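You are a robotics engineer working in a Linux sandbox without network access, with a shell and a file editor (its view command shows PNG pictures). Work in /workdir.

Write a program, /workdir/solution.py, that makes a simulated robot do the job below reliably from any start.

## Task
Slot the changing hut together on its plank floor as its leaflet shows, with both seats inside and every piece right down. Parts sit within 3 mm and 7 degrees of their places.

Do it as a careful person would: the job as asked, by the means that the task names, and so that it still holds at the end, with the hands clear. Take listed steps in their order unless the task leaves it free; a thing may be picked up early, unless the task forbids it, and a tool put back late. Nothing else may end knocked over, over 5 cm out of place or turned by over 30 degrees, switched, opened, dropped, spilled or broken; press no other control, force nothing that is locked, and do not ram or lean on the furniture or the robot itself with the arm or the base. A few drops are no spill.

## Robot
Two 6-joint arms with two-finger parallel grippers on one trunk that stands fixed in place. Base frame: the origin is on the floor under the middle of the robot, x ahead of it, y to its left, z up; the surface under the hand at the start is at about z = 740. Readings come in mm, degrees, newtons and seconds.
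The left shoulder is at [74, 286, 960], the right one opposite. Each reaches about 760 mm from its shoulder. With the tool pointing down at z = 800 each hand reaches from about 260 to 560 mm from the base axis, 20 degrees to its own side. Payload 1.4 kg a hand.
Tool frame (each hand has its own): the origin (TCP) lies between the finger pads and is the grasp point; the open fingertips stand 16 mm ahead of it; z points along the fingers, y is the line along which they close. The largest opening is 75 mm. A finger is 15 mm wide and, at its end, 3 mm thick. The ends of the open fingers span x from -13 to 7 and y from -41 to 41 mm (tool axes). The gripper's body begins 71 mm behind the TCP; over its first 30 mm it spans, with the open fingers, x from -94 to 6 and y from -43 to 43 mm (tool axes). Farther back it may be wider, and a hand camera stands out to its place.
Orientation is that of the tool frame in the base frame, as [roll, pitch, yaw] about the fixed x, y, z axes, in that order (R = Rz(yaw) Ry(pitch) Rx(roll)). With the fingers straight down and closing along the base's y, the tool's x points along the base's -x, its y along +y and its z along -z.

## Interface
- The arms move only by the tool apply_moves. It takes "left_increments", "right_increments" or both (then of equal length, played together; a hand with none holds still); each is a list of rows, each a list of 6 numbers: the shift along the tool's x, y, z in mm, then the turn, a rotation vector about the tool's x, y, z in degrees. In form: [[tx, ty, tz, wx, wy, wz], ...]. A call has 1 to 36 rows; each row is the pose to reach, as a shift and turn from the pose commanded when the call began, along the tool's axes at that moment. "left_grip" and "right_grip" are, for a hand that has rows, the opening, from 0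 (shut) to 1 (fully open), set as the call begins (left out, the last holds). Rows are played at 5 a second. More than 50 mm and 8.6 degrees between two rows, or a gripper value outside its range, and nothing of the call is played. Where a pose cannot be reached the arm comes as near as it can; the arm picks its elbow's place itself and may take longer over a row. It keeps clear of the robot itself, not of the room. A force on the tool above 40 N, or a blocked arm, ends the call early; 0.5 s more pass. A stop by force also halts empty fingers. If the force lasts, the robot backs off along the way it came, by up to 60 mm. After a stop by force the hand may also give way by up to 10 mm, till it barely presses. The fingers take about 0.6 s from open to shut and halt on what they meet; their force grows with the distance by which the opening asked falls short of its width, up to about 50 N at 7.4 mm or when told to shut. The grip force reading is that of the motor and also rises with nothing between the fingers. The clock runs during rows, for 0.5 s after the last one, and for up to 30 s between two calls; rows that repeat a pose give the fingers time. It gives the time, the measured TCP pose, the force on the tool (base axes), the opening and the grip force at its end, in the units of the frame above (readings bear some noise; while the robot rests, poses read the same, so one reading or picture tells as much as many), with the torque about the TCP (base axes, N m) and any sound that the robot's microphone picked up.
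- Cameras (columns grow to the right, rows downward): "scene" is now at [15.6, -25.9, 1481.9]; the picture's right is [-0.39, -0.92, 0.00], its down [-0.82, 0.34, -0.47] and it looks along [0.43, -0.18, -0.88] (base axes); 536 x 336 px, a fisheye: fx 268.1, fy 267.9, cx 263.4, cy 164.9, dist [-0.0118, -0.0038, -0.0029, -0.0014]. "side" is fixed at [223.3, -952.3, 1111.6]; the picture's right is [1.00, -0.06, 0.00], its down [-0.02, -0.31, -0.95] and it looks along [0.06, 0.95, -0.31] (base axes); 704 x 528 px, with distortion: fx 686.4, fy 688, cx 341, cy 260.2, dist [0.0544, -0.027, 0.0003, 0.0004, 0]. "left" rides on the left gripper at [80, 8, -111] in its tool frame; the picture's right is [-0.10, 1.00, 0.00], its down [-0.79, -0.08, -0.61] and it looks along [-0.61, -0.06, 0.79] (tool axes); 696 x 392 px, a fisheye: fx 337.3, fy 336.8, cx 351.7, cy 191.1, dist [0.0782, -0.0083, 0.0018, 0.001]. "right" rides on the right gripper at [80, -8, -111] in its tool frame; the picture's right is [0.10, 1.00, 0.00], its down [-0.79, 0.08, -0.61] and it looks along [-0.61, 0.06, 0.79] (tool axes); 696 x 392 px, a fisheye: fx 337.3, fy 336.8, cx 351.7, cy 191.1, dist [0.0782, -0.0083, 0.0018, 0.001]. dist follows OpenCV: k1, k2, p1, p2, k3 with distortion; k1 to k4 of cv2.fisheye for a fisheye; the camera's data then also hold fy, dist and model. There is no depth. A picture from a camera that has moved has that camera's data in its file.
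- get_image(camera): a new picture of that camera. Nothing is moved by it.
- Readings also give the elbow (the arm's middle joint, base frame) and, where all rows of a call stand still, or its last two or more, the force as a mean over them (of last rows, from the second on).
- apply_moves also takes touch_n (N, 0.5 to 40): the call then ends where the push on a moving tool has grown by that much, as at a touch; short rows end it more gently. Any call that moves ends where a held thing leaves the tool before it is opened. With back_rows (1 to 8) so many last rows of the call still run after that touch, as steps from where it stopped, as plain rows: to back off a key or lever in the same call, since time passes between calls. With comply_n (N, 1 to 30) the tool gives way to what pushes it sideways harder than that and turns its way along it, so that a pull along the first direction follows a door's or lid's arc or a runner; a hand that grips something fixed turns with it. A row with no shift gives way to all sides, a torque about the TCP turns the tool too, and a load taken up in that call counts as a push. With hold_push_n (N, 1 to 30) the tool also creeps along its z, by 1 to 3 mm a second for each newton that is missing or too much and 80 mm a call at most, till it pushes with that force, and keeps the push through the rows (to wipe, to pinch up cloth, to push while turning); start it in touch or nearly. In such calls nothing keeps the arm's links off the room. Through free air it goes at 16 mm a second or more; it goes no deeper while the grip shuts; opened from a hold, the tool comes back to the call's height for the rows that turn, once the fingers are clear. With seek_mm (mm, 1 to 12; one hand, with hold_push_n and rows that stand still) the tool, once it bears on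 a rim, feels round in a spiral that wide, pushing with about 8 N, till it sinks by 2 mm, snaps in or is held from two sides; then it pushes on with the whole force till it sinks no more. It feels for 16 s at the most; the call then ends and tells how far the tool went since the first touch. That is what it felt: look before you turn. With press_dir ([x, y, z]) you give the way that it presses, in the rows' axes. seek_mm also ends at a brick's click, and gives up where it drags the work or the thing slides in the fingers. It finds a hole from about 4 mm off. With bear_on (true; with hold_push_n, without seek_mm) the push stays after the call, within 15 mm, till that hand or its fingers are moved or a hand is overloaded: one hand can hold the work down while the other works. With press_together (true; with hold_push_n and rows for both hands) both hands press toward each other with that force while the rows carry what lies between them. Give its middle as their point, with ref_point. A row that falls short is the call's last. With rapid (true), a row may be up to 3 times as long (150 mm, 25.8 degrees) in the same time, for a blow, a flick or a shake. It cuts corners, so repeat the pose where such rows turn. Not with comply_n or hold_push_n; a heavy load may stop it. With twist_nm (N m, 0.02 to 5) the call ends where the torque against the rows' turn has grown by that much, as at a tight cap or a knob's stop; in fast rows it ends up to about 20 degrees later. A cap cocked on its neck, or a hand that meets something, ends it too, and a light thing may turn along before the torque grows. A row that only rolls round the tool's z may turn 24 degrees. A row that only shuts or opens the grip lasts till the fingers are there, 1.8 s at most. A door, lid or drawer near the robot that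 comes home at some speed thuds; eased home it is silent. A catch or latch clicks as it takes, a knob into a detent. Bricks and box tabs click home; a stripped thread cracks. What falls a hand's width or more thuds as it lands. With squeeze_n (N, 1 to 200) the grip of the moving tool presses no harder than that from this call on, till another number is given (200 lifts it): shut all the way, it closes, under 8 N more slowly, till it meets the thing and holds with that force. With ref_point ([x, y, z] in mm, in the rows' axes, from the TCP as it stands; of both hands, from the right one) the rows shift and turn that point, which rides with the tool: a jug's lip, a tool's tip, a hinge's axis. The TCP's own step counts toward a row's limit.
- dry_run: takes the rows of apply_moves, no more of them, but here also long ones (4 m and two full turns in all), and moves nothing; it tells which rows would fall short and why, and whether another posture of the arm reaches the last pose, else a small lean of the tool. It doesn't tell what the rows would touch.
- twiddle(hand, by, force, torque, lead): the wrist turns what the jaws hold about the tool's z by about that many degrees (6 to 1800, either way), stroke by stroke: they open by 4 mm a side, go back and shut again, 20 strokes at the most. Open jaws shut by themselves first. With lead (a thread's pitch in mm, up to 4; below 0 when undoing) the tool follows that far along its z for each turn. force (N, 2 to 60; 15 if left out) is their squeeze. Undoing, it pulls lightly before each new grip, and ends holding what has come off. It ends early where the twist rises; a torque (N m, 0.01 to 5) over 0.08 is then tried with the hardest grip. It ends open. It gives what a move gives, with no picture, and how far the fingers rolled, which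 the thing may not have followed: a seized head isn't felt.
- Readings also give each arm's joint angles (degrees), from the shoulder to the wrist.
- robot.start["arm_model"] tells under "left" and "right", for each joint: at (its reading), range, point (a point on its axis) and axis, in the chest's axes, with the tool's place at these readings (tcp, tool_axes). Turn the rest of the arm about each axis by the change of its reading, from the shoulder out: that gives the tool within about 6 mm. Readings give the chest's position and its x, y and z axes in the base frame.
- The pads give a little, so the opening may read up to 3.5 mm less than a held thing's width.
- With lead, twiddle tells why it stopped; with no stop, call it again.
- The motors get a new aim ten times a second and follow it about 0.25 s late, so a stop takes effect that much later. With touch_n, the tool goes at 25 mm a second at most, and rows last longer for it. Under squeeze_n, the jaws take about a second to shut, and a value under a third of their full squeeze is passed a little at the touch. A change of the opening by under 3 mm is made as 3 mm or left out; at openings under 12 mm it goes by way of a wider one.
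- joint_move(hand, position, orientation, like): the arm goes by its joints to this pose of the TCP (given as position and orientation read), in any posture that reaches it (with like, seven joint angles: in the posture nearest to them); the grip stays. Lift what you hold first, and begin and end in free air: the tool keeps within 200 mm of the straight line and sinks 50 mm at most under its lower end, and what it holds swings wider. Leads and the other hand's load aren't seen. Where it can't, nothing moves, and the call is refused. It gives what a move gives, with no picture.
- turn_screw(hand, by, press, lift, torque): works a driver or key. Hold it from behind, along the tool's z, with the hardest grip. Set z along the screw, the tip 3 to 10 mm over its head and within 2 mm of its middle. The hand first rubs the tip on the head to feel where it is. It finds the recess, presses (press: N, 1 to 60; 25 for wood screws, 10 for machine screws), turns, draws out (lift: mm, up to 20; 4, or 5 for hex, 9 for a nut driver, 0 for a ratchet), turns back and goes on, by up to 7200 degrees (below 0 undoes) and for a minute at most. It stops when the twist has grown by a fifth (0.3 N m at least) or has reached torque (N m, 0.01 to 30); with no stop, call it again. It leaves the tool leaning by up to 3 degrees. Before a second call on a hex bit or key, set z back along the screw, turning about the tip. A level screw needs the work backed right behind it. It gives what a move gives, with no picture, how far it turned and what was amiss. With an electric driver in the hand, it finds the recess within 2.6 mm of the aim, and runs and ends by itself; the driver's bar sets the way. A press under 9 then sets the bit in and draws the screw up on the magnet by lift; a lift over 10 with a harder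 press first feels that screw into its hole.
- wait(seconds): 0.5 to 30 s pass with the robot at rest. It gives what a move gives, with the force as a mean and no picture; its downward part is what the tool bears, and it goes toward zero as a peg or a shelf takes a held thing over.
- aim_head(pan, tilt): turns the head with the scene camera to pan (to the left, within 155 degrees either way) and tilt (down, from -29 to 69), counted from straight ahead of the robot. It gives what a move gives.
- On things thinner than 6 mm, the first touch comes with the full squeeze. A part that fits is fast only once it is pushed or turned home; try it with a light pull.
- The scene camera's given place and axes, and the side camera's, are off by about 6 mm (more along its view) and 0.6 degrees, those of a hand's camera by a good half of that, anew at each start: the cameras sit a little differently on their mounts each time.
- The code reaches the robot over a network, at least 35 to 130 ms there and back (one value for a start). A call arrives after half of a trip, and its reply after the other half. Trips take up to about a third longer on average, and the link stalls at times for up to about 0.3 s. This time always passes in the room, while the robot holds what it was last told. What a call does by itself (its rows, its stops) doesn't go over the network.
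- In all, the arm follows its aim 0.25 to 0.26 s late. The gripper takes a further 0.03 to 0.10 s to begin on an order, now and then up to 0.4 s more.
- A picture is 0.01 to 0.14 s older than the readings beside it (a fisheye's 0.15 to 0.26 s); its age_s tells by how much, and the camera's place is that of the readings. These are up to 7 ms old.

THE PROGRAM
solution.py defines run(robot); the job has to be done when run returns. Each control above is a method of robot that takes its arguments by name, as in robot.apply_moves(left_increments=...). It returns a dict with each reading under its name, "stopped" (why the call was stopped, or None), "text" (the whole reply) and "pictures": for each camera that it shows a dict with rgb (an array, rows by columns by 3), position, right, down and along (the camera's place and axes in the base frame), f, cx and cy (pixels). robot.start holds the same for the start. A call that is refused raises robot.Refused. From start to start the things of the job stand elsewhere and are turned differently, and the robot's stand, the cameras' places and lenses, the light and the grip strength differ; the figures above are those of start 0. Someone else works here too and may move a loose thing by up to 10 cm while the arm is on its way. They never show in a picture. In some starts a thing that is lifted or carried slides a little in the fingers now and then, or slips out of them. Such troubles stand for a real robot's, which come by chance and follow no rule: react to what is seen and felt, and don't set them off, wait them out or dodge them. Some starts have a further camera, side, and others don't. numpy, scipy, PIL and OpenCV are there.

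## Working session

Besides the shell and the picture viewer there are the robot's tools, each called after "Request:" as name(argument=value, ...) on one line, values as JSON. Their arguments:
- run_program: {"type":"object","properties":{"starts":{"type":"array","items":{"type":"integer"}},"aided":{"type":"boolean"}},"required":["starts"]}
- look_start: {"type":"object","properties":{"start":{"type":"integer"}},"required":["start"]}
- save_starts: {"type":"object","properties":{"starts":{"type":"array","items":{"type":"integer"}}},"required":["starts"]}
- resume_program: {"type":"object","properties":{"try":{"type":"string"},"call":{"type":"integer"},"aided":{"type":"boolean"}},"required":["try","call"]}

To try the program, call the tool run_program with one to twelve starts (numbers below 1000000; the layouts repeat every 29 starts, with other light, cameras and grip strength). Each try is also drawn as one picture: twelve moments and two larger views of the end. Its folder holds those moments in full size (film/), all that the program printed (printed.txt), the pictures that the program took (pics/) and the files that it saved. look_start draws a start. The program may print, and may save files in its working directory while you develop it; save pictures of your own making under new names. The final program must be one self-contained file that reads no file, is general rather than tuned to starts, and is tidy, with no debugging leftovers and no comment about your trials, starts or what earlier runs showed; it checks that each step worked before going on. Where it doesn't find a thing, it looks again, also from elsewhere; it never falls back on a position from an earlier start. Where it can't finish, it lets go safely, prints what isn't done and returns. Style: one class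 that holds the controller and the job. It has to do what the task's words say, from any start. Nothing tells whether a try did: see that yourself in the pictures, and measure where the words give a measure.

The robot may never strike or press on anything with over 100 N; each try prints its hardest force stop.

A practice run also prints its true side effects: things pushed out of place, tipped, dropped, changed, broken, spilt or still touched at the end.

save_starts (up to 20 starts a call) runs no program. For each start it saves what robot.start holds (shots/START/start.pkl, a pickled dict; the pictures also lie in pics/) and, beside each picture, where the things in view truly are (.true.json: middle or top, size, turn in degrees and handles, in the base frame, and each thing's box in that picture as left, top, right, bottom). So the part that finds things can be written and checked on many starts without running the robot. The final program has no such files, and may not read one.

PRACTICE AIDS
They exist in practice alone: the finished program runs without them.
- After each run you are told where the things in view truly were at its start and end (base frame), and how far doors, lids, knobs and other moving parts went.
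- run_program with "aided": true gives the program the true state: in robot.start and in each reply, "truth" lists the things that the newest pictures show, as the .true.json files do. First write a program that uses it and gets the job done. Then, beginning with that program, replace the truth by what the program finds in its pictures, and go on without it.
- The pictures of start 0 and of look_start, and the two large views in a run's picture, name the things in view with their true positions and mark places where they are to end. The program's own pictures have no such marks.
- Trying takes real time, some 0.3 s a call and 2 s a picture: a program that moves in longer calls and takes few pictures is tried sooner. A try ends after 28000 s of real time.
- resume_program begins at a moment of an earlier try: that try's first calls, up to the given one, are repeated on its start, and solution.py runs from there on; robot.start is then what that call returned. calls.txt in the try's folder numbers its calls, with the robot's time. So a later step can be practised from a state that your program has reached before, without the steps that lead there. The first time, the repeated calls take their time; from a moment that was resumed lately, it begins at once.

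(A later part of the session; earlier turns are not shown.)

```bash
cd /workdir; ls; ls dev dev/src; wc -l dev/src/*; cat dev/build.sh
```

```text
dev
pics
runs
shots
solution.py
start0
dev:
base0.py
build.sh
camlib.py
e1.py
e2.py
e3.py
e4.py
e5.py
e6.py
e7.py
e8.py
e9.py
final.py
joints.py
mock.py
plot.py
reach.py
seats.py
sheet.py
src
src_v1
src_v2
src_v3
sub.py
sum.py
trace.py
vis.py

dev/src:
00_head.py
05_kit.py
07_pieces.py
10_job.py
15_arms.py
17_plan.py
20_vision.py
25_seeing.py
90_run.py
  118 dev/src/00_head.py
  209 dev/src/05_kit.py
   76 dev/src/07_pieces.py
  242 dev/src/10_job.py
  194 dev/src/15_arms.py
  207 dev/src/17_plan.py
  245 dev/src/20_vision.py
  208 dev/src/25_seeing.py
    3 dev/src/90_run.py
 1502 total
#!/bin/sh
# build.sh [dev]: concatenates the sources
cd /workdir
cat dev/src/*.py > dev/final.py
if [ "$1" = dev ]; then cat dev/final.py dev/trace.py $2 > solution.py; elif [ "$1" = final ]; then cp dev/final.py solution.py; fi
```

```bash
cd /workdir; cat dev/src/00_head* dev/src/05_kit* dev/src/07_pieces*
```

```text
"""Slots the changing hut together on its plank floor.

The program carries a drawing of the kit. It renders that drawing for a camera
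and fits the edges to the picture, which gives the true place of the hand and of
each piece. Lengths are in mm and angles in degrees. Poses are 4 x 4 matrices in
the work board's frame (origin in the middle of the plank floor's top as it lies at
first, x to its back, z up) unless they are called readings, which are in the
robot's base frame.
"""
from contextlib import contextmanager, suppress
from itertools import product
from types import SimpleNamespace as Record

import cv2
import numpy as np
from scipy.spatial import ConvexHull
from scipy.spatial.distance import cdist
from scipy.spatial.transform import Rotation

inv = np.linalg.inv
norm = np.linalg.norm

JOINTS = [0, 1, 3, 4, 5, 6]                         # the readings that belong to real joints
FRICTION = np.array([.45, .33, .9, .75, .8, .74])   # how far each joint trails its command
DRAG = np.array([0, .115, 0, .3, 0, 0])             # and how much further for each unit of its load
NEUTRAL = np.array([20., 20, 95, 60, 90, 0])
PARKED = np.array([-35., -15, 105, 65, 90, 0])
SAME = np.eye(4)
LIFT = 28                                           # how far a piece is lifted before it is carried


class Trouble(Exception):
    """A step did not work, and the piece has to be tried again."""


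# ------------------------------------------------------------------- poses

def frame(at=(0, 0, 0), turn=(0, 0, 0)):
    """The pose with this origin and this rotation vector."""
    pose = np.eye(4)
    pose[:3, :3] = cv2.Rodrigues(np.radians(np.asarray(turn, float)))[0]
    pose[:3, 3] = at
    return pose


def six(pose):
    """A pose as its origin and rotation vector."""
    return np.concatenate([pose[:3, 3], np.degrees(cv2.Rodrigues(pose[:3, :3])[0][:, 0])])


def difference(pose, other):
    """The shift and turn that lead from one pose to the other, along the board's axes."""
    step = six(other @ inv(pose))
    step[:3] = other[:3, 3] - pose[:3, 3]
    return step


def displaced(pose, step):
    """The pose after a shift and turn along the board's axes."""
    return frame(pose[:3, 3] + step[:3], step[3:]) @ frame(-pose[:3, 3]) @ pose


def nudged(pose, step):
    """The pose after a shift and turn along its own axes."""
    return pose @ frame(step[:3], step[3:])


def raised(pose, height):
    return frame((0, 0, height)) @ pose


def withdrawn(tool):
    return tool @ frame((0, 0, -60))


def apply(pose, points):
    return np.asarray(points) @ pose[:3, :3].T + pose[:3, 3]


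def flat(x, y, z, yaw=0):
    return frame((x, y, z), (0, 0, yaw))


def between(path, marks, places):
    """The rows of a path, which lie at these marks, interpolated at other places."""
    return np.stack([np.interp(places, marks, column) for column in np.transpose(path)], 1)


def cross(a, b):
    return a[..., [1, 2, 0]] * b[..., [2, 0, 1]] - a[..., [2, 0, 1]] * b[..., [1, 2, 0]]


def twists(axes, points, at):
    """The shift and turn at a place for one degree about each axis, as columns."""
    return np.vstack([np.radians(cross(axes, at - points)).T, axes.T])


def hand_pose(at, yaw=0, pitch=0, roll=0):
    """A tool pointing down, then rolled, pitched forward and yawed."""
    return frame(at, (0, 0, yaw)) @ frame(turn=(0, -pitch, 0)) @ frame(turn=(roll, 0, 0)) @ frame(turn=(0, 180, 0))


def project(lens, points):
    """Pixels of points that are given in a fisheye camera's frame."""
    radius = np.hypot(points[..., 0], points[..., 1]) + 1e-9
    angle = np.arctan2(radius, points[..., 2])
    scale = angle * np.polyval(lens.poly, np.minimum(angle, 1.4) ** 2) / radius
    return points[..., :2] * scale[..., None] * lens.focal + lens.centre


def unproject(lens, pixels):
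    """Rays with z = 1 through pixels of a fisheye camera."""
    plane = (np.asarray(pixels, float) - lens.centre) / lens.focal
    radius = norm(plane, axis=-1) + 1e-9
    angles = np.linspace(0, 1.4, 3000)
    angle = np.interp(radius, angles * np.polyval(lens.poly, angles ** 2), angles)
    return np.concatenate([plane * (np.tan(angle) / radius)[..., None], np.ones_like(radius)[..., None]], -1)


# ------------------------------------------------------------------ shapes

WOOD, PLANK, SEAM, TABLE = (210, 170, 110), (215, 180, 115), (165, 130, 80), (205, 160, 105)
GREY, CREAM, WHITE, BLACK = (190, 193, 188), (220, 208, 182), (228, 222, 215), (42, 42, 42)
TEAL, YELLOW, NAVY, GREEN = (45, 145, 128), (245, 180, 30), (28, 38, 50), (45, 110, 40)
PINK, PURPLE, RED, ORANGE = (215, 95, 135), (130, 70, 170), (195, 38, 32), (240, 115, 40)
SLOT_WALL, SLOT_BED = (60, 42, 22), (110, 88, 55)
PALETTE = [WOOD, TABLE, GREY, CREAM, BLACK, TEAL, YELLOW, GREEN, PINK, PURPLE, RED, ORANGE]

GROUND = [(-900, 900, -1200, 1200, -90, -22, TABLE), (-180, 140, -360, 360, -22, -16, GREY),
          (-150, 120, 145, 335, -16, -2, WOOD), (55, 128, -340, -150, -16, -2, WOOD)]
BEAM = (-80, 161, -435, 435, 790, 860)              # the robot's shoulder beam, shoulders and mast, in its base frame
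TRUNK = [BEAM, (20, 105, 255, 345, 860, 1000), (20, 105, -345, -255, 860, 1000), (-120, 15, -75, 75, 860, 1600)]


def face(corners, colour, outward):
    """A convex face. With no colour it is an opening in what was drawn before."""
    corners = np.array(corners, float)
    normal = np.cross(corners, np.roll(corners, -1, 0)).sum(0)
    if norm(normal) < 1e-6:
        return []
    if normal @ outward < 0:
        corners, normal = corners[::-1], -normal
    return [(corners, normal / norm(normal), colour)]


def tube(ring, other, colour, sign=1):
    """The faces between two convex rings; with sign -1 they are seen from inside."""
    ring, other = np.array(ring, float), np.array(other, float)
    middle = (ring.mean(0) + other.mean(0)) / 2
    quads = [np.array([ring[i - 1], ring[i], other[i], other[i - 1]]) for i in range(len(ring))]
    return [f for quad in quads for f in face(quad, colour, sign * (quad.mean(0) - middle))]


def solid(ring, other, colour):
    along = np.mean(other, 0) - np.mean(ring, 0)
    return tube(ring, other, colour) + face(ring, colour, -along) + face(other, colour, along)


def oblong(x0, x1, y0, y1, z):
    return [(x0, y0, z), (x1, y0, z), (x1, y1, z), (x0, y1, z)]


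def box(x0, x1, y0, y1, z0, z1, colour):
    return solid(oblong(x0, x1, y0, y1, z0), oblong(x0, x1, y0, y1, z1), colour)


def circle(x, y, z, radius, count=16):
    return [(x + radius * np.cos(a), y + radius * np.sin(a), z) for a in np.arange(count) * 2 * np.pi / count]


def pit(mouth, throat, depth):
    """A blind hole whose mouth narrows to its throat."""
    bed = np.array(throat) * (1, 1, 0) + (0, 0, mouth[0][2] - depth)
    return (face(mouth, None, (0, 0, 1)) + tube(mouth, throat, WOOD, -1) + tube(throat, bed, SLOT_WALL, -1)
            + face(bed, SLOT_BED, (0, 0, 1)))


def slot(x, y, z, size_x, size_y, lead=1.2, depth=11):
    a, b = size_x / 2, size_y / 2
    return pit(oblong(x - a - lead, x + a + lead, y - b - lead, y + b + lead, z),
               oblong(x - a, x + a, y - b, y + b, z - 2), depth)


def round_hole(x, y, z, radius, depth):
    return pit(circle(x, y, z, radius + 1.2), circle(x, y, z - 2, radius), depth)


def plate(bottom, top, colours, rim, stripe=1000):
    """A 3 mm plate in the x-z plane, from the right halves of its lower and upper outline."""
    bottom, top = (np.array([(-x, z) for x, z in half[::-1]] + half, float) for half in (bottom, top))
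    cuts = [x for x in (np.arange(-9, 9) + .5) * stripe if abs(x) < top[-1, 0]]
    cuts = np.unique(np.round(np.r_[bottom[:, 0], top[:, 0], cuts], 3))
    faces = []
    for a, b in zip(cuts, cuts[1:]):
        corners = [(x, np.interp(x + inward, *line.T)) for x, inward, line in
                   ((a, 1e-4, bottom), (b, -1e-4, bottom), (b, -1e-4, top), (a, 1e-4, top))]
        colour = colours[round((a + b) / 2 / stripe) % len(colours)]
        for side in (-1, 1):
            faces += face([(x, 1.5 * side, z) for x, z in corners], colour, (0, side, 0))
    outline = np.vstack([bottom, top[::-1]])
    for (x0, z0), (x1, z1) in zip(outline, np.roll(outline, -1, 0)):
        faces += face([(x0, -1.5, z0), (x1, -1.5, z1), (x1, 1.5, z1), (x0, 1.5, z0)], rim, (z1 - z0, 0, x0 - x1))
    return faces


def painted(corners, colour, layer):
    """A patch of paint on both sides of a plate; corners are (x, z, ...)."""
    return [f for side in (-1, 1)
            for f in face([(c[0], side * (1.5 + .02 * layer), c[1]) for c in corners], colour, (0, side, 0))]


def porthole(z, radius, ring):
    return painted(circle(0, z, 0, ring), CREAM, 1) + painted(circle(0, z, 0, radius), NAVY, 2)


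def tab(half, width):
    return [(half - 2, -10), (half, -7), (half, 0), (width, 0)]


def gable_faces():
    top = [(0, 108), (36, 83.1), (38.2, 72), (38.2, 38), (41.8, 38), (41.8, 72), (44, 77.5), (52, 72)]
    return plate(tab(25, 52), top, (CREAM, TEAL), CREAM, 10.4) + porthole(70, 8.2, 11)


def wall_faces(colours, doorway):
    notch = [(-4.5, 0), (-1.9, 7), (-1.9, 38), (1.9, 38), (1.9, 7), (4.5, 0)]
    bottom = notch[3:] + doorway + [(70 + x, z) for x, z in notch] + [(83, 0)]
    return plate(bottom, [(83, 76)], colours, CREAM, 10.4)


def door_faces(colour):
    return (plate(tab(11, 16), [(16, 56)], (colour,), CREAM) + porthole(42, 6, 8)
            + painted(oblong(-12, 12, 4, 25.5, 0), CREAM, 1) + painted(oblong(-11.2, 11.2, 4.8, 24.7, 0), colour, 2))


def fence_faces():
    top = [(x + dx, z) for x in (0, 12, 24) for dx, z in ((-4, 19), (-4, 28), (0, 34), (4, 28), (4, 19))]
    return plate(tab(18, 28), top[2:-1], (CREAM,), CREAM)


def seat_faces():
    return box(-18, 18, -8, 8, 0, 24, WOOD) + box(-23, 23, -10, 10, 24, 28, ORANGE)


def roof_faces():
    faces = box(-75, 75, -7, 7, 45, 61, WHITE) + round_hole(0, 0, 61, 3.3, 14)
    for side in (-1, 1):
        section = [(0, 42.5), (side * 61.3, 0), (side * 63, 2.5), (0, 46.1)]
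        faces += solid([(-88, y, z) for y, z in section], [(88, y, z) for y, z in section], RED)
        end = [(0, 42.5), (-26, 24.5), (26, 24.5)]
        faces += solid([(side * 73, y, z) for y, z in end], [(side * 76, y, z) for y, z in end], RED)
    return faces


def flag_faces():
    pennant = [(3, 44), (30, 53), (3, 62)]
    return (solid(circle(0, 0, 0, 3, 10), circle(0, 0, 62, 3, 10), WOOD)
            + solid([(x, -.5, z) for x, z in pennant], [(x, .5, z) for x, z in pennant], GREEN))


def floor_faces():
    faces = box(-95, 95, -110, 110, -16, 0, PLANK)
    for x in range(-84, 85, 12):
        faces += face(oblong(x - .3, x + .3, -110, 110, .02), SEAM, (0, 0, 1))
    for side in (-1, 1):
        faces += (slot(30, 70 * side, 0, 50.6, 3.6) + slot(-31, 53 * side, 0, 22.6, 3.6)
                  + slot(-83, 72 * side, 0, 3.6, 36.6) + slot(50, 35 * side, 0, 16.6, 36.6))
    return faces + slot(30, 0, 0, 50.6, 3.6)


def board_faces():
    """The work board with its two racks."""
    slots = ([(60, y, 50.6, 3.6) for y in (170, 220, 270)] + [(-55, y, 22.6, 3.6) for y in (170, 220)]
             + [(-135, y, 3.6, 36.6) for y in (180, 270)] + [(x, -245, 3.6, 167) for x in (68, 115)])
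    return ([f for *extent, colour in GROUND[1:] for f in box(*extent, colour)]
            + [f for x, y, *size in slots for f in slot(x, y, -2, *size)] + round_hole(-55, 290, -2, 3.3, 13))


def finger_faces(side):
    """One finger in the tool's frame, with its pad at y = 0."""
    sections = [(16, -6, 0, 3), (8, -14, 0, 3.8), (-14, -36, 1.5, 8.5), (-47, -90, 5, 23), (-61, -94, 4, 24.5)]
    rings = [oblong(back, 6, side * inner, side * outer, z) for z, back, inner, outer in sections]
    return [f for a, b in zip(rings, rings[1:]) for f in solid(a, b, BLACK)]


def palm_blocks():
    """The gripper's body, the wrist and the hand camera in the tool's frame."""
    return [box(-94, 6, -52, 52, -90, -61, BLACK), box(-74, -14, -30, 30, -205, -90, BLACK),
            box(-14, 76, -10, 10, -128, -120, BLACK), box(74, 104, -22, 22, -138, -104, BLACK)]


def hull(points):
    """The planes of the convex hull of points."""
    return np.unique(ConvexHull(np.reshape(points, (-1, 3))).equations.round(4), axis=0)


def block(x0, x1, y0, y1, z0, z1):
    return hull(list(product((x0, x1), (y0, y1), (z0, z1))))


def skin(faces, spacing):
    """Points all over the faces."""
    points = []
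    for corners, _, _ in faces:
        for triangle in (corners[[0, i - 1, i]] for i in range(2, len(corners))):
            count = int(2 * np.ptp(triangle, axis=0).max() / spacing) + 1
            a, b = np.tril_indices(count + 1)
            points.append(np.stack([count - a, a - b, b], 1) @ triangle / count)
    points = np.vstack(points)
    points = points[np.argsort(-norm(points - points.mean(0), axis=1))]
    return points[np.unique(np.floor(points / spacing), axis=0, return_index=True)[1]]


def shape(faces):
    """Faces packed for drawing."""
    rims = [(c[:, None] + (np.roll(c, -1, 0) - c)[:, None] * np.arange(4)[:, None] / 4).reshape(-1, 3)
            for c, _, _ in faces]
    return Record(rims=np.vstack(rims), starts=np.cumsum([0] + [len(r) for r in rims]),
                  normals=np.array([n for _, n, _ in faces]), opening=[c is None for _, _, c in faces],
                  colours=np.array([c or BLACK for _, _, c in faces], float), planes=hull(np.vstack(rims)))


def body(mesh, pose, weight=0., masks=False):
    """A thing in the drawing. Its edges count with weight; one that masks hides the edges near its outline."""
    return Record(shape=mesh, pose=pose, weight=weight, masks=masks, score=0, count=0)


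# ------------------------------------------------------------------ pieces

def grips_at(spots, width, best_pitch):
    """Ways to hold a piece across its y at these (x, z, cost), from either end and at many pitches."""
    return [Record(pose=hand_pose((x, 0, z), yaw, pitch), width=width, cost=cost + abs(pitch - best_pitch) / 15)
            for (x, z, cost), yaw, pitch in product(spots, (0, 180), range(-30, 71, 10))]


def seat_grips():
    """A seat is held across its top or, which also serves for a tipped one, by the ends of its top."""
    lengthwise = [Record(pose=hand_pose((0, 0, 26), yaw, pitch) @ frame((0, 0, -back)), width=46,
                         cost=1 + back / 6 + min(abs(pitch - 10), 45) / 15)
                  for yaw, pitch, back in product((90, -90), range(-115, 116, 5), (6, 11, 15))
                  if back < 15 or abs(pitch) > 55]
    return grips_at([(0, 31, 0), (-14, 31, 1), (14, 31, 1)], 20, 10) + lengthwise


def piece(name, faces, colour, start, goals=(), grips=(), guides=(), **more):
    """A piece of the kit, with the poses in which it is in its place (goals).

    Each of its guides is something that it has to slip into or over: the heights over its place at which it meets
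    it and is through, and how far to feel for it along x and y.
    """
    part = body(shape(faces), start)
    vars(part).update(dict(
        name=name, colour=colour, goals=goals, grips=grips, guides=guides, skin=skin(faces, 6), troubles=[],
        seen=start is not None,
        loose=start is None,    # no slot holds it
        lies=[],                # the ways it may rest when loose
        stops=[],               # places where it may wait for the other hand or for a new grip, the better kinds first
        host=None,              # the piece whose top it goes into
        trust=.2,               # the weight of its edges when a hand's place is found
        away=0,                 # how far in front of its place it is held first
        give=1.5,               # how far it may be tilted as it goes in
        swivel=.4,              # how far it may be turned out of the plane of the pads
        slack=2.6), **more)     # how far beside its place it may end
    part.feet = part.skin[part.skin[:, 2] < part.skin[:, 2].min() + 1]
    return part


def leaflet_steps():
    """The pieces in the order of the leaflet, with their places in the racks and in the hut."""
    floor = piece("plank floor", floor_faces(), PLANK, SAME, trust=1)
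    floor_slot = [(10, 5, 1.5, 3.5)]
    tipped = [frame((0, 0, 8), (turn, 0, 0)) for turn in (85, -85)]
    leaning = [frame((0, 0, abs(lean) / 7), (lean, 0, 0)) for lean in (0, 12, -12)]
    spots = list(product([(-45, 0, 0), (-135, -60, -16), (-135, 60, -16)], range(0, 360, 30)))
    seats = [piece("seat", seat_faces(), ORANGE, None, [flat(50, y, -11, yaw) for yaw in (90, -90)], seat_grips(),
                   [(11, 5, 3, 3)], lies=[SAME] + tipped,
                   stops=[[flat(*at, yaw) @ lie for at, yaw in spots for lie in lies] for lies in (leaning, tipped)])
             for y in (35, -35)]
    gables = [piece("gable", gable_faces(), TEAL, flat(60, 220 + 50 * i, -2), [flat(30, 70 * i, 0)],
                    grips_at([(0, 90, 0), (15, 80, 1), (-15, 80, 1)], 3, 10), floor_slot,
                    stops=[[flat(30, 70 * j, 0) for j in range(i + 1, 2)]]) for i in (-1, 0, 1)]
    along = [(x, z, abs(x) / 25 + (z - 66) / 6) for x in range(-70, 71, 10) for z in (66, 73, 80)]
    walls = [piece(name, wall_faces(colours, doorway), colours[1], flat(rack, -245, -13, 90), [flat(x, 0, 0, 90)],
                   grips_at(along, 3, 10), [(83, 68, 0, 3.5), (38, 30, 12, 0)], give=6)
             for name, colours, doorway, rack, x in (
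                 ("plain wall", (CREAM, TEAL), [], 115, 70),
                 ("doorway wall", (WHITE, YELLOW), [(19, 0), (19, 58), (51, 58), (51, 0)], 68, -10))]
    corner = [(0, 46, 0), (-7, 48, .3), (-11, 52, .8), (-12, 57, 1.5), (-16, 55, 2.5)]
    doors = [piece(name, door_faces(colour), colour, flat(-55, rack, -2), [flat(-31, y, 0)], grips_at(corner, 3, 20),
                   floor_slot, away=15, stops=[[flat(-31, -y, 0)]] * (y < 0))
             for name, colour, rack, y in (("purple door", PURPLE, 220, -53), ("pink door", PINK, 170, 53))]
    fences = [piece("fence", fence_faces(), CREAM, flat(-135, rack, -2, 90), [flat(-83, y, 0, 90)],
                    grips_at([(0, 24, 0)], 3, 10), floor_slot, stops=[[flat(-83, -y, 0, 90)]] * (y < 0))
              for rack, y in ((180, -72), (270, 72))]
    roof = piece("roof", roof_faces(), RED, None, [flat(30, .7, 65.5, yaw) for yaw in (90, -90)],
                 grips_at([(x, 61.5, abs(x) / 20) for x in range(-60, 61, 20)], 14, 10), [(19, 11, 6, 0)],
                 lies=[SAME], trust=1, give=3, slack=1.8)
    flag = piece("flag", flag_faces(), GREEN, flat(-55, 290, -14.5, 90) @ frame(turn=(0, 4, 0)), [flat(30, 0, 114, -90)],
                 grips_at([(0, 38, 0), (0, 48, 1)], 6, 20), [(13, 6, 3, 3)], host=roof, swivel=2,
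                 stops=[[flat(-55, 290, -14.5, -90)], [flat(30, 0, 114, turn - 90) for turn in (40, -40, 80, -80)]])
    return [floor] + seats + gables + walls + doors + fences + [roof, flag]
```

```bash
cd /workdir; cat dev/src/10_job*
```

```text
class HutBuilder:
    """The controller for both arms, and the job."""

    def __init__(self, robot):
        self.robot = robot
        self.lenses = {}
        self.base = flat(-435, 30, -762)                # the robot's base frame; a guess until the board is found
        self.board, self.beam = body(shape(board_faces()), SAME), body(shape(box(*BEAM, BLACK)), self.base, masks=True)
        self.finger = {side: shape(finger_faces(side)) for side in (-1, 1)}
        self.finger_skin = {side: skin(finger_faces(side), 4) for side in (-1, 1)}
        self.palm, self.palm_skin = [shape(faces) for faces in palm_blocks()], skin(sum(palm_blocks(), []), 10)
        self.parts = leaflet_steps()
        self.floor, *self.steps = self.parts
        self.arms = [self.arm_of(name) for name in ("left", "right")]

    # ------------------------------------------------------------- the job

    def build(self):
        """Goes through the leaflet, and once more for any piece that a later one has disturbed."""
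        try:
            self.get_bearings()
            for part in self.steps * 2:
                self.install(part)
        except Trouble as trouble:
            print(f"Stopped: {trouble}.")
        for arm in self.arms:
            with suppress(Trouble):
                self.travel(arm, PARKED)
        undone = [part.name for part in self.steps if not self.sits(part)]
        print(f"Not in place: {', '.join(undone)}." if undone else "The hut is built.")

    def get_bearings(self):
        """Finds the work board, and how each hand and its camera truly lie."""
        for arm in self.arms:
            self.follow(arm, list(np.linspace(arm.aim, PARKED, 20)), 28)
        self.find_board()
        for arm, y in zip(self.arms, (130, -130)):
            self.update(arm)
            mounted = found = False
            for angles in self.lookouts(arm, np.array([-60, y, 0]), np.sign(y) * np.array([-20, -50, 0]), (10, 30)):
                self.travel(arm, angles)
                mounted = mounted or self.find_camera(arm)
                found = mounted and self.look([arm])[0].found
                if found:
                    break
            if not found:
                raise Trouble(f"the {arm.name} hand's camera does not show the work board")

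    def install(self, part):
        """Takes one piece to its place in the hut, unless it sits there, and tries again after any trouble."""
        move = None
        for _ in range(16):
            try:
                if self.sits(part) and not self.holder(part):
                    return
                lost = [p for p in self.parts if not p.seen and not self.holder(p)]
                if lost:
                    self.find(lost[0])
                elif self.holder(part):
                    self.put(move)
                else:
                    move = self.plan(part)
                    self.pick(move)
                    self.put(move)
            except Trouble as trouble:
                print(f"The {part.name}: {trouble}.")
                part.troubles.append(str(trouble))
                hopeless = part.troubles.count(str(trouble)) >= 4
                if move:
                    self.recover(move, hopeless or len(part.troubles) % 2 == 0)
                if hopeless:
                    break
        if self.holder(part):
            self.recover(move, True)
        if not self.sits(part):
            raise Trouble(f"the {part.name} would not go in")

    def holder(self, part):
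        return next((arm for arm in self.arms if arm.part is part), None)

    def recover(self, move, put_back):
        """Counts a trouble against the grip, feels whether the piece is still held, and may return it to where it was."""
        arm, part = move.arm, move.part
        move.grip.cost += 1.5
        with suppress(Trouble):
            if arm.part:
                self.fingers(arm, 0)
                if arm.gap < .8:
                    arm.part, part.seen = None, False
            if arm.part and put_back:
                self.put(Record(arm=arm, part=part, grip=move.grip, goal=move.source))
        with suppress(Trouble):
            if arm.part and put_back:
                self.let_go(move)

    def pick(self, move):
        """Takes hold of the piece and lifts it."""
        arm, part, grip = move.arm, move.part, move.grip
        self.fingers(arm, self.opening(arm, part, grip, move.postures[0]))
        self.travel(arm, move.postures[2])
        self.look([arm], part, (3, 3, 1.5, 1, 1, 3) if part.loose else (.3, .3, .3, 1.5, part.swivel, part.swivel))
        if part.loose and not part.seen or norm(difference(move.source, part.pose)) > 12:
            raise Trouble("it is no longer where it was seen")
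        self.reach(arm, part.pose @ move.approach)
        askew = norm(difference(part.pose @ move.approach, arm.tool)[3:]) > 4 and not part.loose
        self.fingers(arm, 0, squeeze_n=12 if askew else 200)
        if not max(.8, grip.width - 4) < arm.gap < grip.width + 2:
            part.seen = False
            self.let_go(move)
            raise Trouble("the fingers missed it")
        arm.part, arm.hold = part, self.squared(inv(arm.tool) @ part.pose, inv(grip.pose))
        if not self.over(part, move.goal):
            self.lift(arm, self.lifted(part, arm.tool))
        if askew:
            self.fingers(arm, 0, squeeze_n=200)

    @staticmethod
    def squared(hold, planned):
        """How a piece lies in the hand once the pads have pressed it into their middle plane."""
        step = difference(planned, hold)
        return displaced(planned, step * (1, 0, 1, 0, 1, 0))

    def lift(self, arm, goal):
        """Raises the tool from where it truly is to the goal, and wiggles it if its piece sticks."""
        self.relax(arm)
        self.glide(arm, goal)
        for more in 0, 6, 12, 18:
            if arm.tool[2, 3] > goal[2, 3] - 10:
                return
            self.shake(arm, [arm.aim, self.solve(arm, raised(goal, more), arm.aim)[0]], 2)
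        raise Trouble("it sticks")

    @staticmethod
    def over(part, goal):
        """Whether a piece is so near its place that it can be brought there in a straight line."""
        miss = difference(goal, part.pose)
        return norm(miss[:2]) < 25 and norm(miss[3:]) < 15

    @staticmethod
    def miss(part, goal):
        """How far a piece's feet are beside their place, and how far the highest is over it."""
        misses = apply(part.pose, part.feet) - apply(goal, part.feet)
        return Record(beside=norm(misses[:, :2].mean(0)), height=misses[:, 2].max())

    @contextmanager
    def watched(self, move):
        """Has the free hand look on, if there is room for it, and gives the hands whose cameras see the work."""
        watcher, path = self.other(move.arm), self.way_to_watch(move)
        if path is None:
            yield [move.arm]
            return
        try:
            self.fingers(watcher, 75)
            self.follow(watcher, path, 28)
            yield [watcher, move.arm]
        finally:
            self.follow(watcher, path[np.abs(np.array(path) - watcher.aim).max(1).argmin()::-1], 28)

    def put(self, move):
        """Carries the piece over its place, sinks it home, lets go and looks how it sits."""
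        arm, part, goal = move.arm, move.part, move.goal
        final = any(goal is place for place in part.goals)
        if not self.over(part, goal):
            posture = self.solve(arm, goal, NEUTRAL, arm.hold)[0]
            self.travel(arm, self.solve(arm, self.hover(part, goal), posture, arm.hold)[0])
        with self.watched(move) as eyes:
            self.check_hold(eyes, part)
            if not self.floor.seen:
                raise Trouble("the plank floor has moved")
            self.sink(arm, goal, eyes)
            self.let_go(move)
            part.loose = bool(part.lies) and not final
            if part.host and final:
                self.look(eyes, part.host, (1, 1, 1, .5, .5, .5))
            self.look(eyes, part, (1, 1, 1.5, 2, 2, 1.5))
        if final and not self.sits(part):
            raise Trouble("it does not sit right")

    def check_hold(self, eyes, part, improve=True):
        """Finds how the piece lies in the fingers."""
        for scale in 1, 3:
            self.look(eyes, part, (3 * scale, .5, 3 * scale, part.swivel, 2.5 * scale, part.swivel), improve)
            if part.seen:
                return

    def sink(self, arm, goal, eyes):
        """Works the held piece through each of its guides, feeling for one that it has missed, and presses it home."""
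        part = arm.part

        def work(places, swings):
            path = [arm.aim]
            for x, y, z in places:
                path.append(self.solve(arm, raised(goal @ frame((x, y, 0)), z), path[-1], arm.hold)[0])
            self.shake(arm, path, swings)

        def press(height, swings):
            work([(0, 0, height)], swings)
            self.check_hold(eyes, part, False)
            return self.miss(part, goal)

        miss = self.miss(part, goal)
        for top, through, *sway in part.guides:
            for attempt in range(7):
                if miss.height < through and miss.beside < 6:
                    break
                if miss.height < top + 3:
                    self.lift(arm, raised(arm.tool, top + 5 - miss.height))
                if attempt == 6:
                    self.glide(arm, self.hover(part, goal), arm.hold)
                    raise Trouble("it does not slip in")
                self.glide(arm, raised(goal, top + 5), arm.hold)
                if attempt:
                    self.check_hold(eyes, part)
                    turns = np.linspace(0, 2 * np.pi, 17)[1:, None] * (1, 2) * (-1) ** attempt
                    work(np.c_[sway * np.sin(turns), np.linspace(top - 1, top - 9, 16)], 12)
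                miss = press(through - 10, 2 if attempt else 4)
        for depth in 6, 6, 9, 12:
            if miss.height < 1.5:
                break
            before, miss = miss, press(max(miss.height - 30, -depth), 4)
            if before.height - .4 < miss.height < 2.6:
                break
        for _ in range(4):
            if miss.beside > part.slack - .7:
                miss = press(.5, 2)

    def let_go(self, move):
        """Eases the arm, opens the fingers and draws them straight back."""
        arm = move.arm
        self.relax(arm)
        self.fingers(arm, self.opening(arm, move.part, move.grip, arm.angles), squeeze_n=200)
        arm.part = None
        self.glide(arm, withdrawn(arm.tool))

    def sits(self, part):
        """Whether a piece was seen right down in its place. In its slot it may lean by as much as the slot lets it."""
        for goal in part.goals * part.seen:
            miss, turn = self.miss(part, goal), difference(goal, part.pose)[3:]
            if miss.beside < part.slack and abs(miss.height) < 3 and norm(turn[:2]) < 7.5 and abs(turn[2]) < 4.5:
                return True
        return False
```

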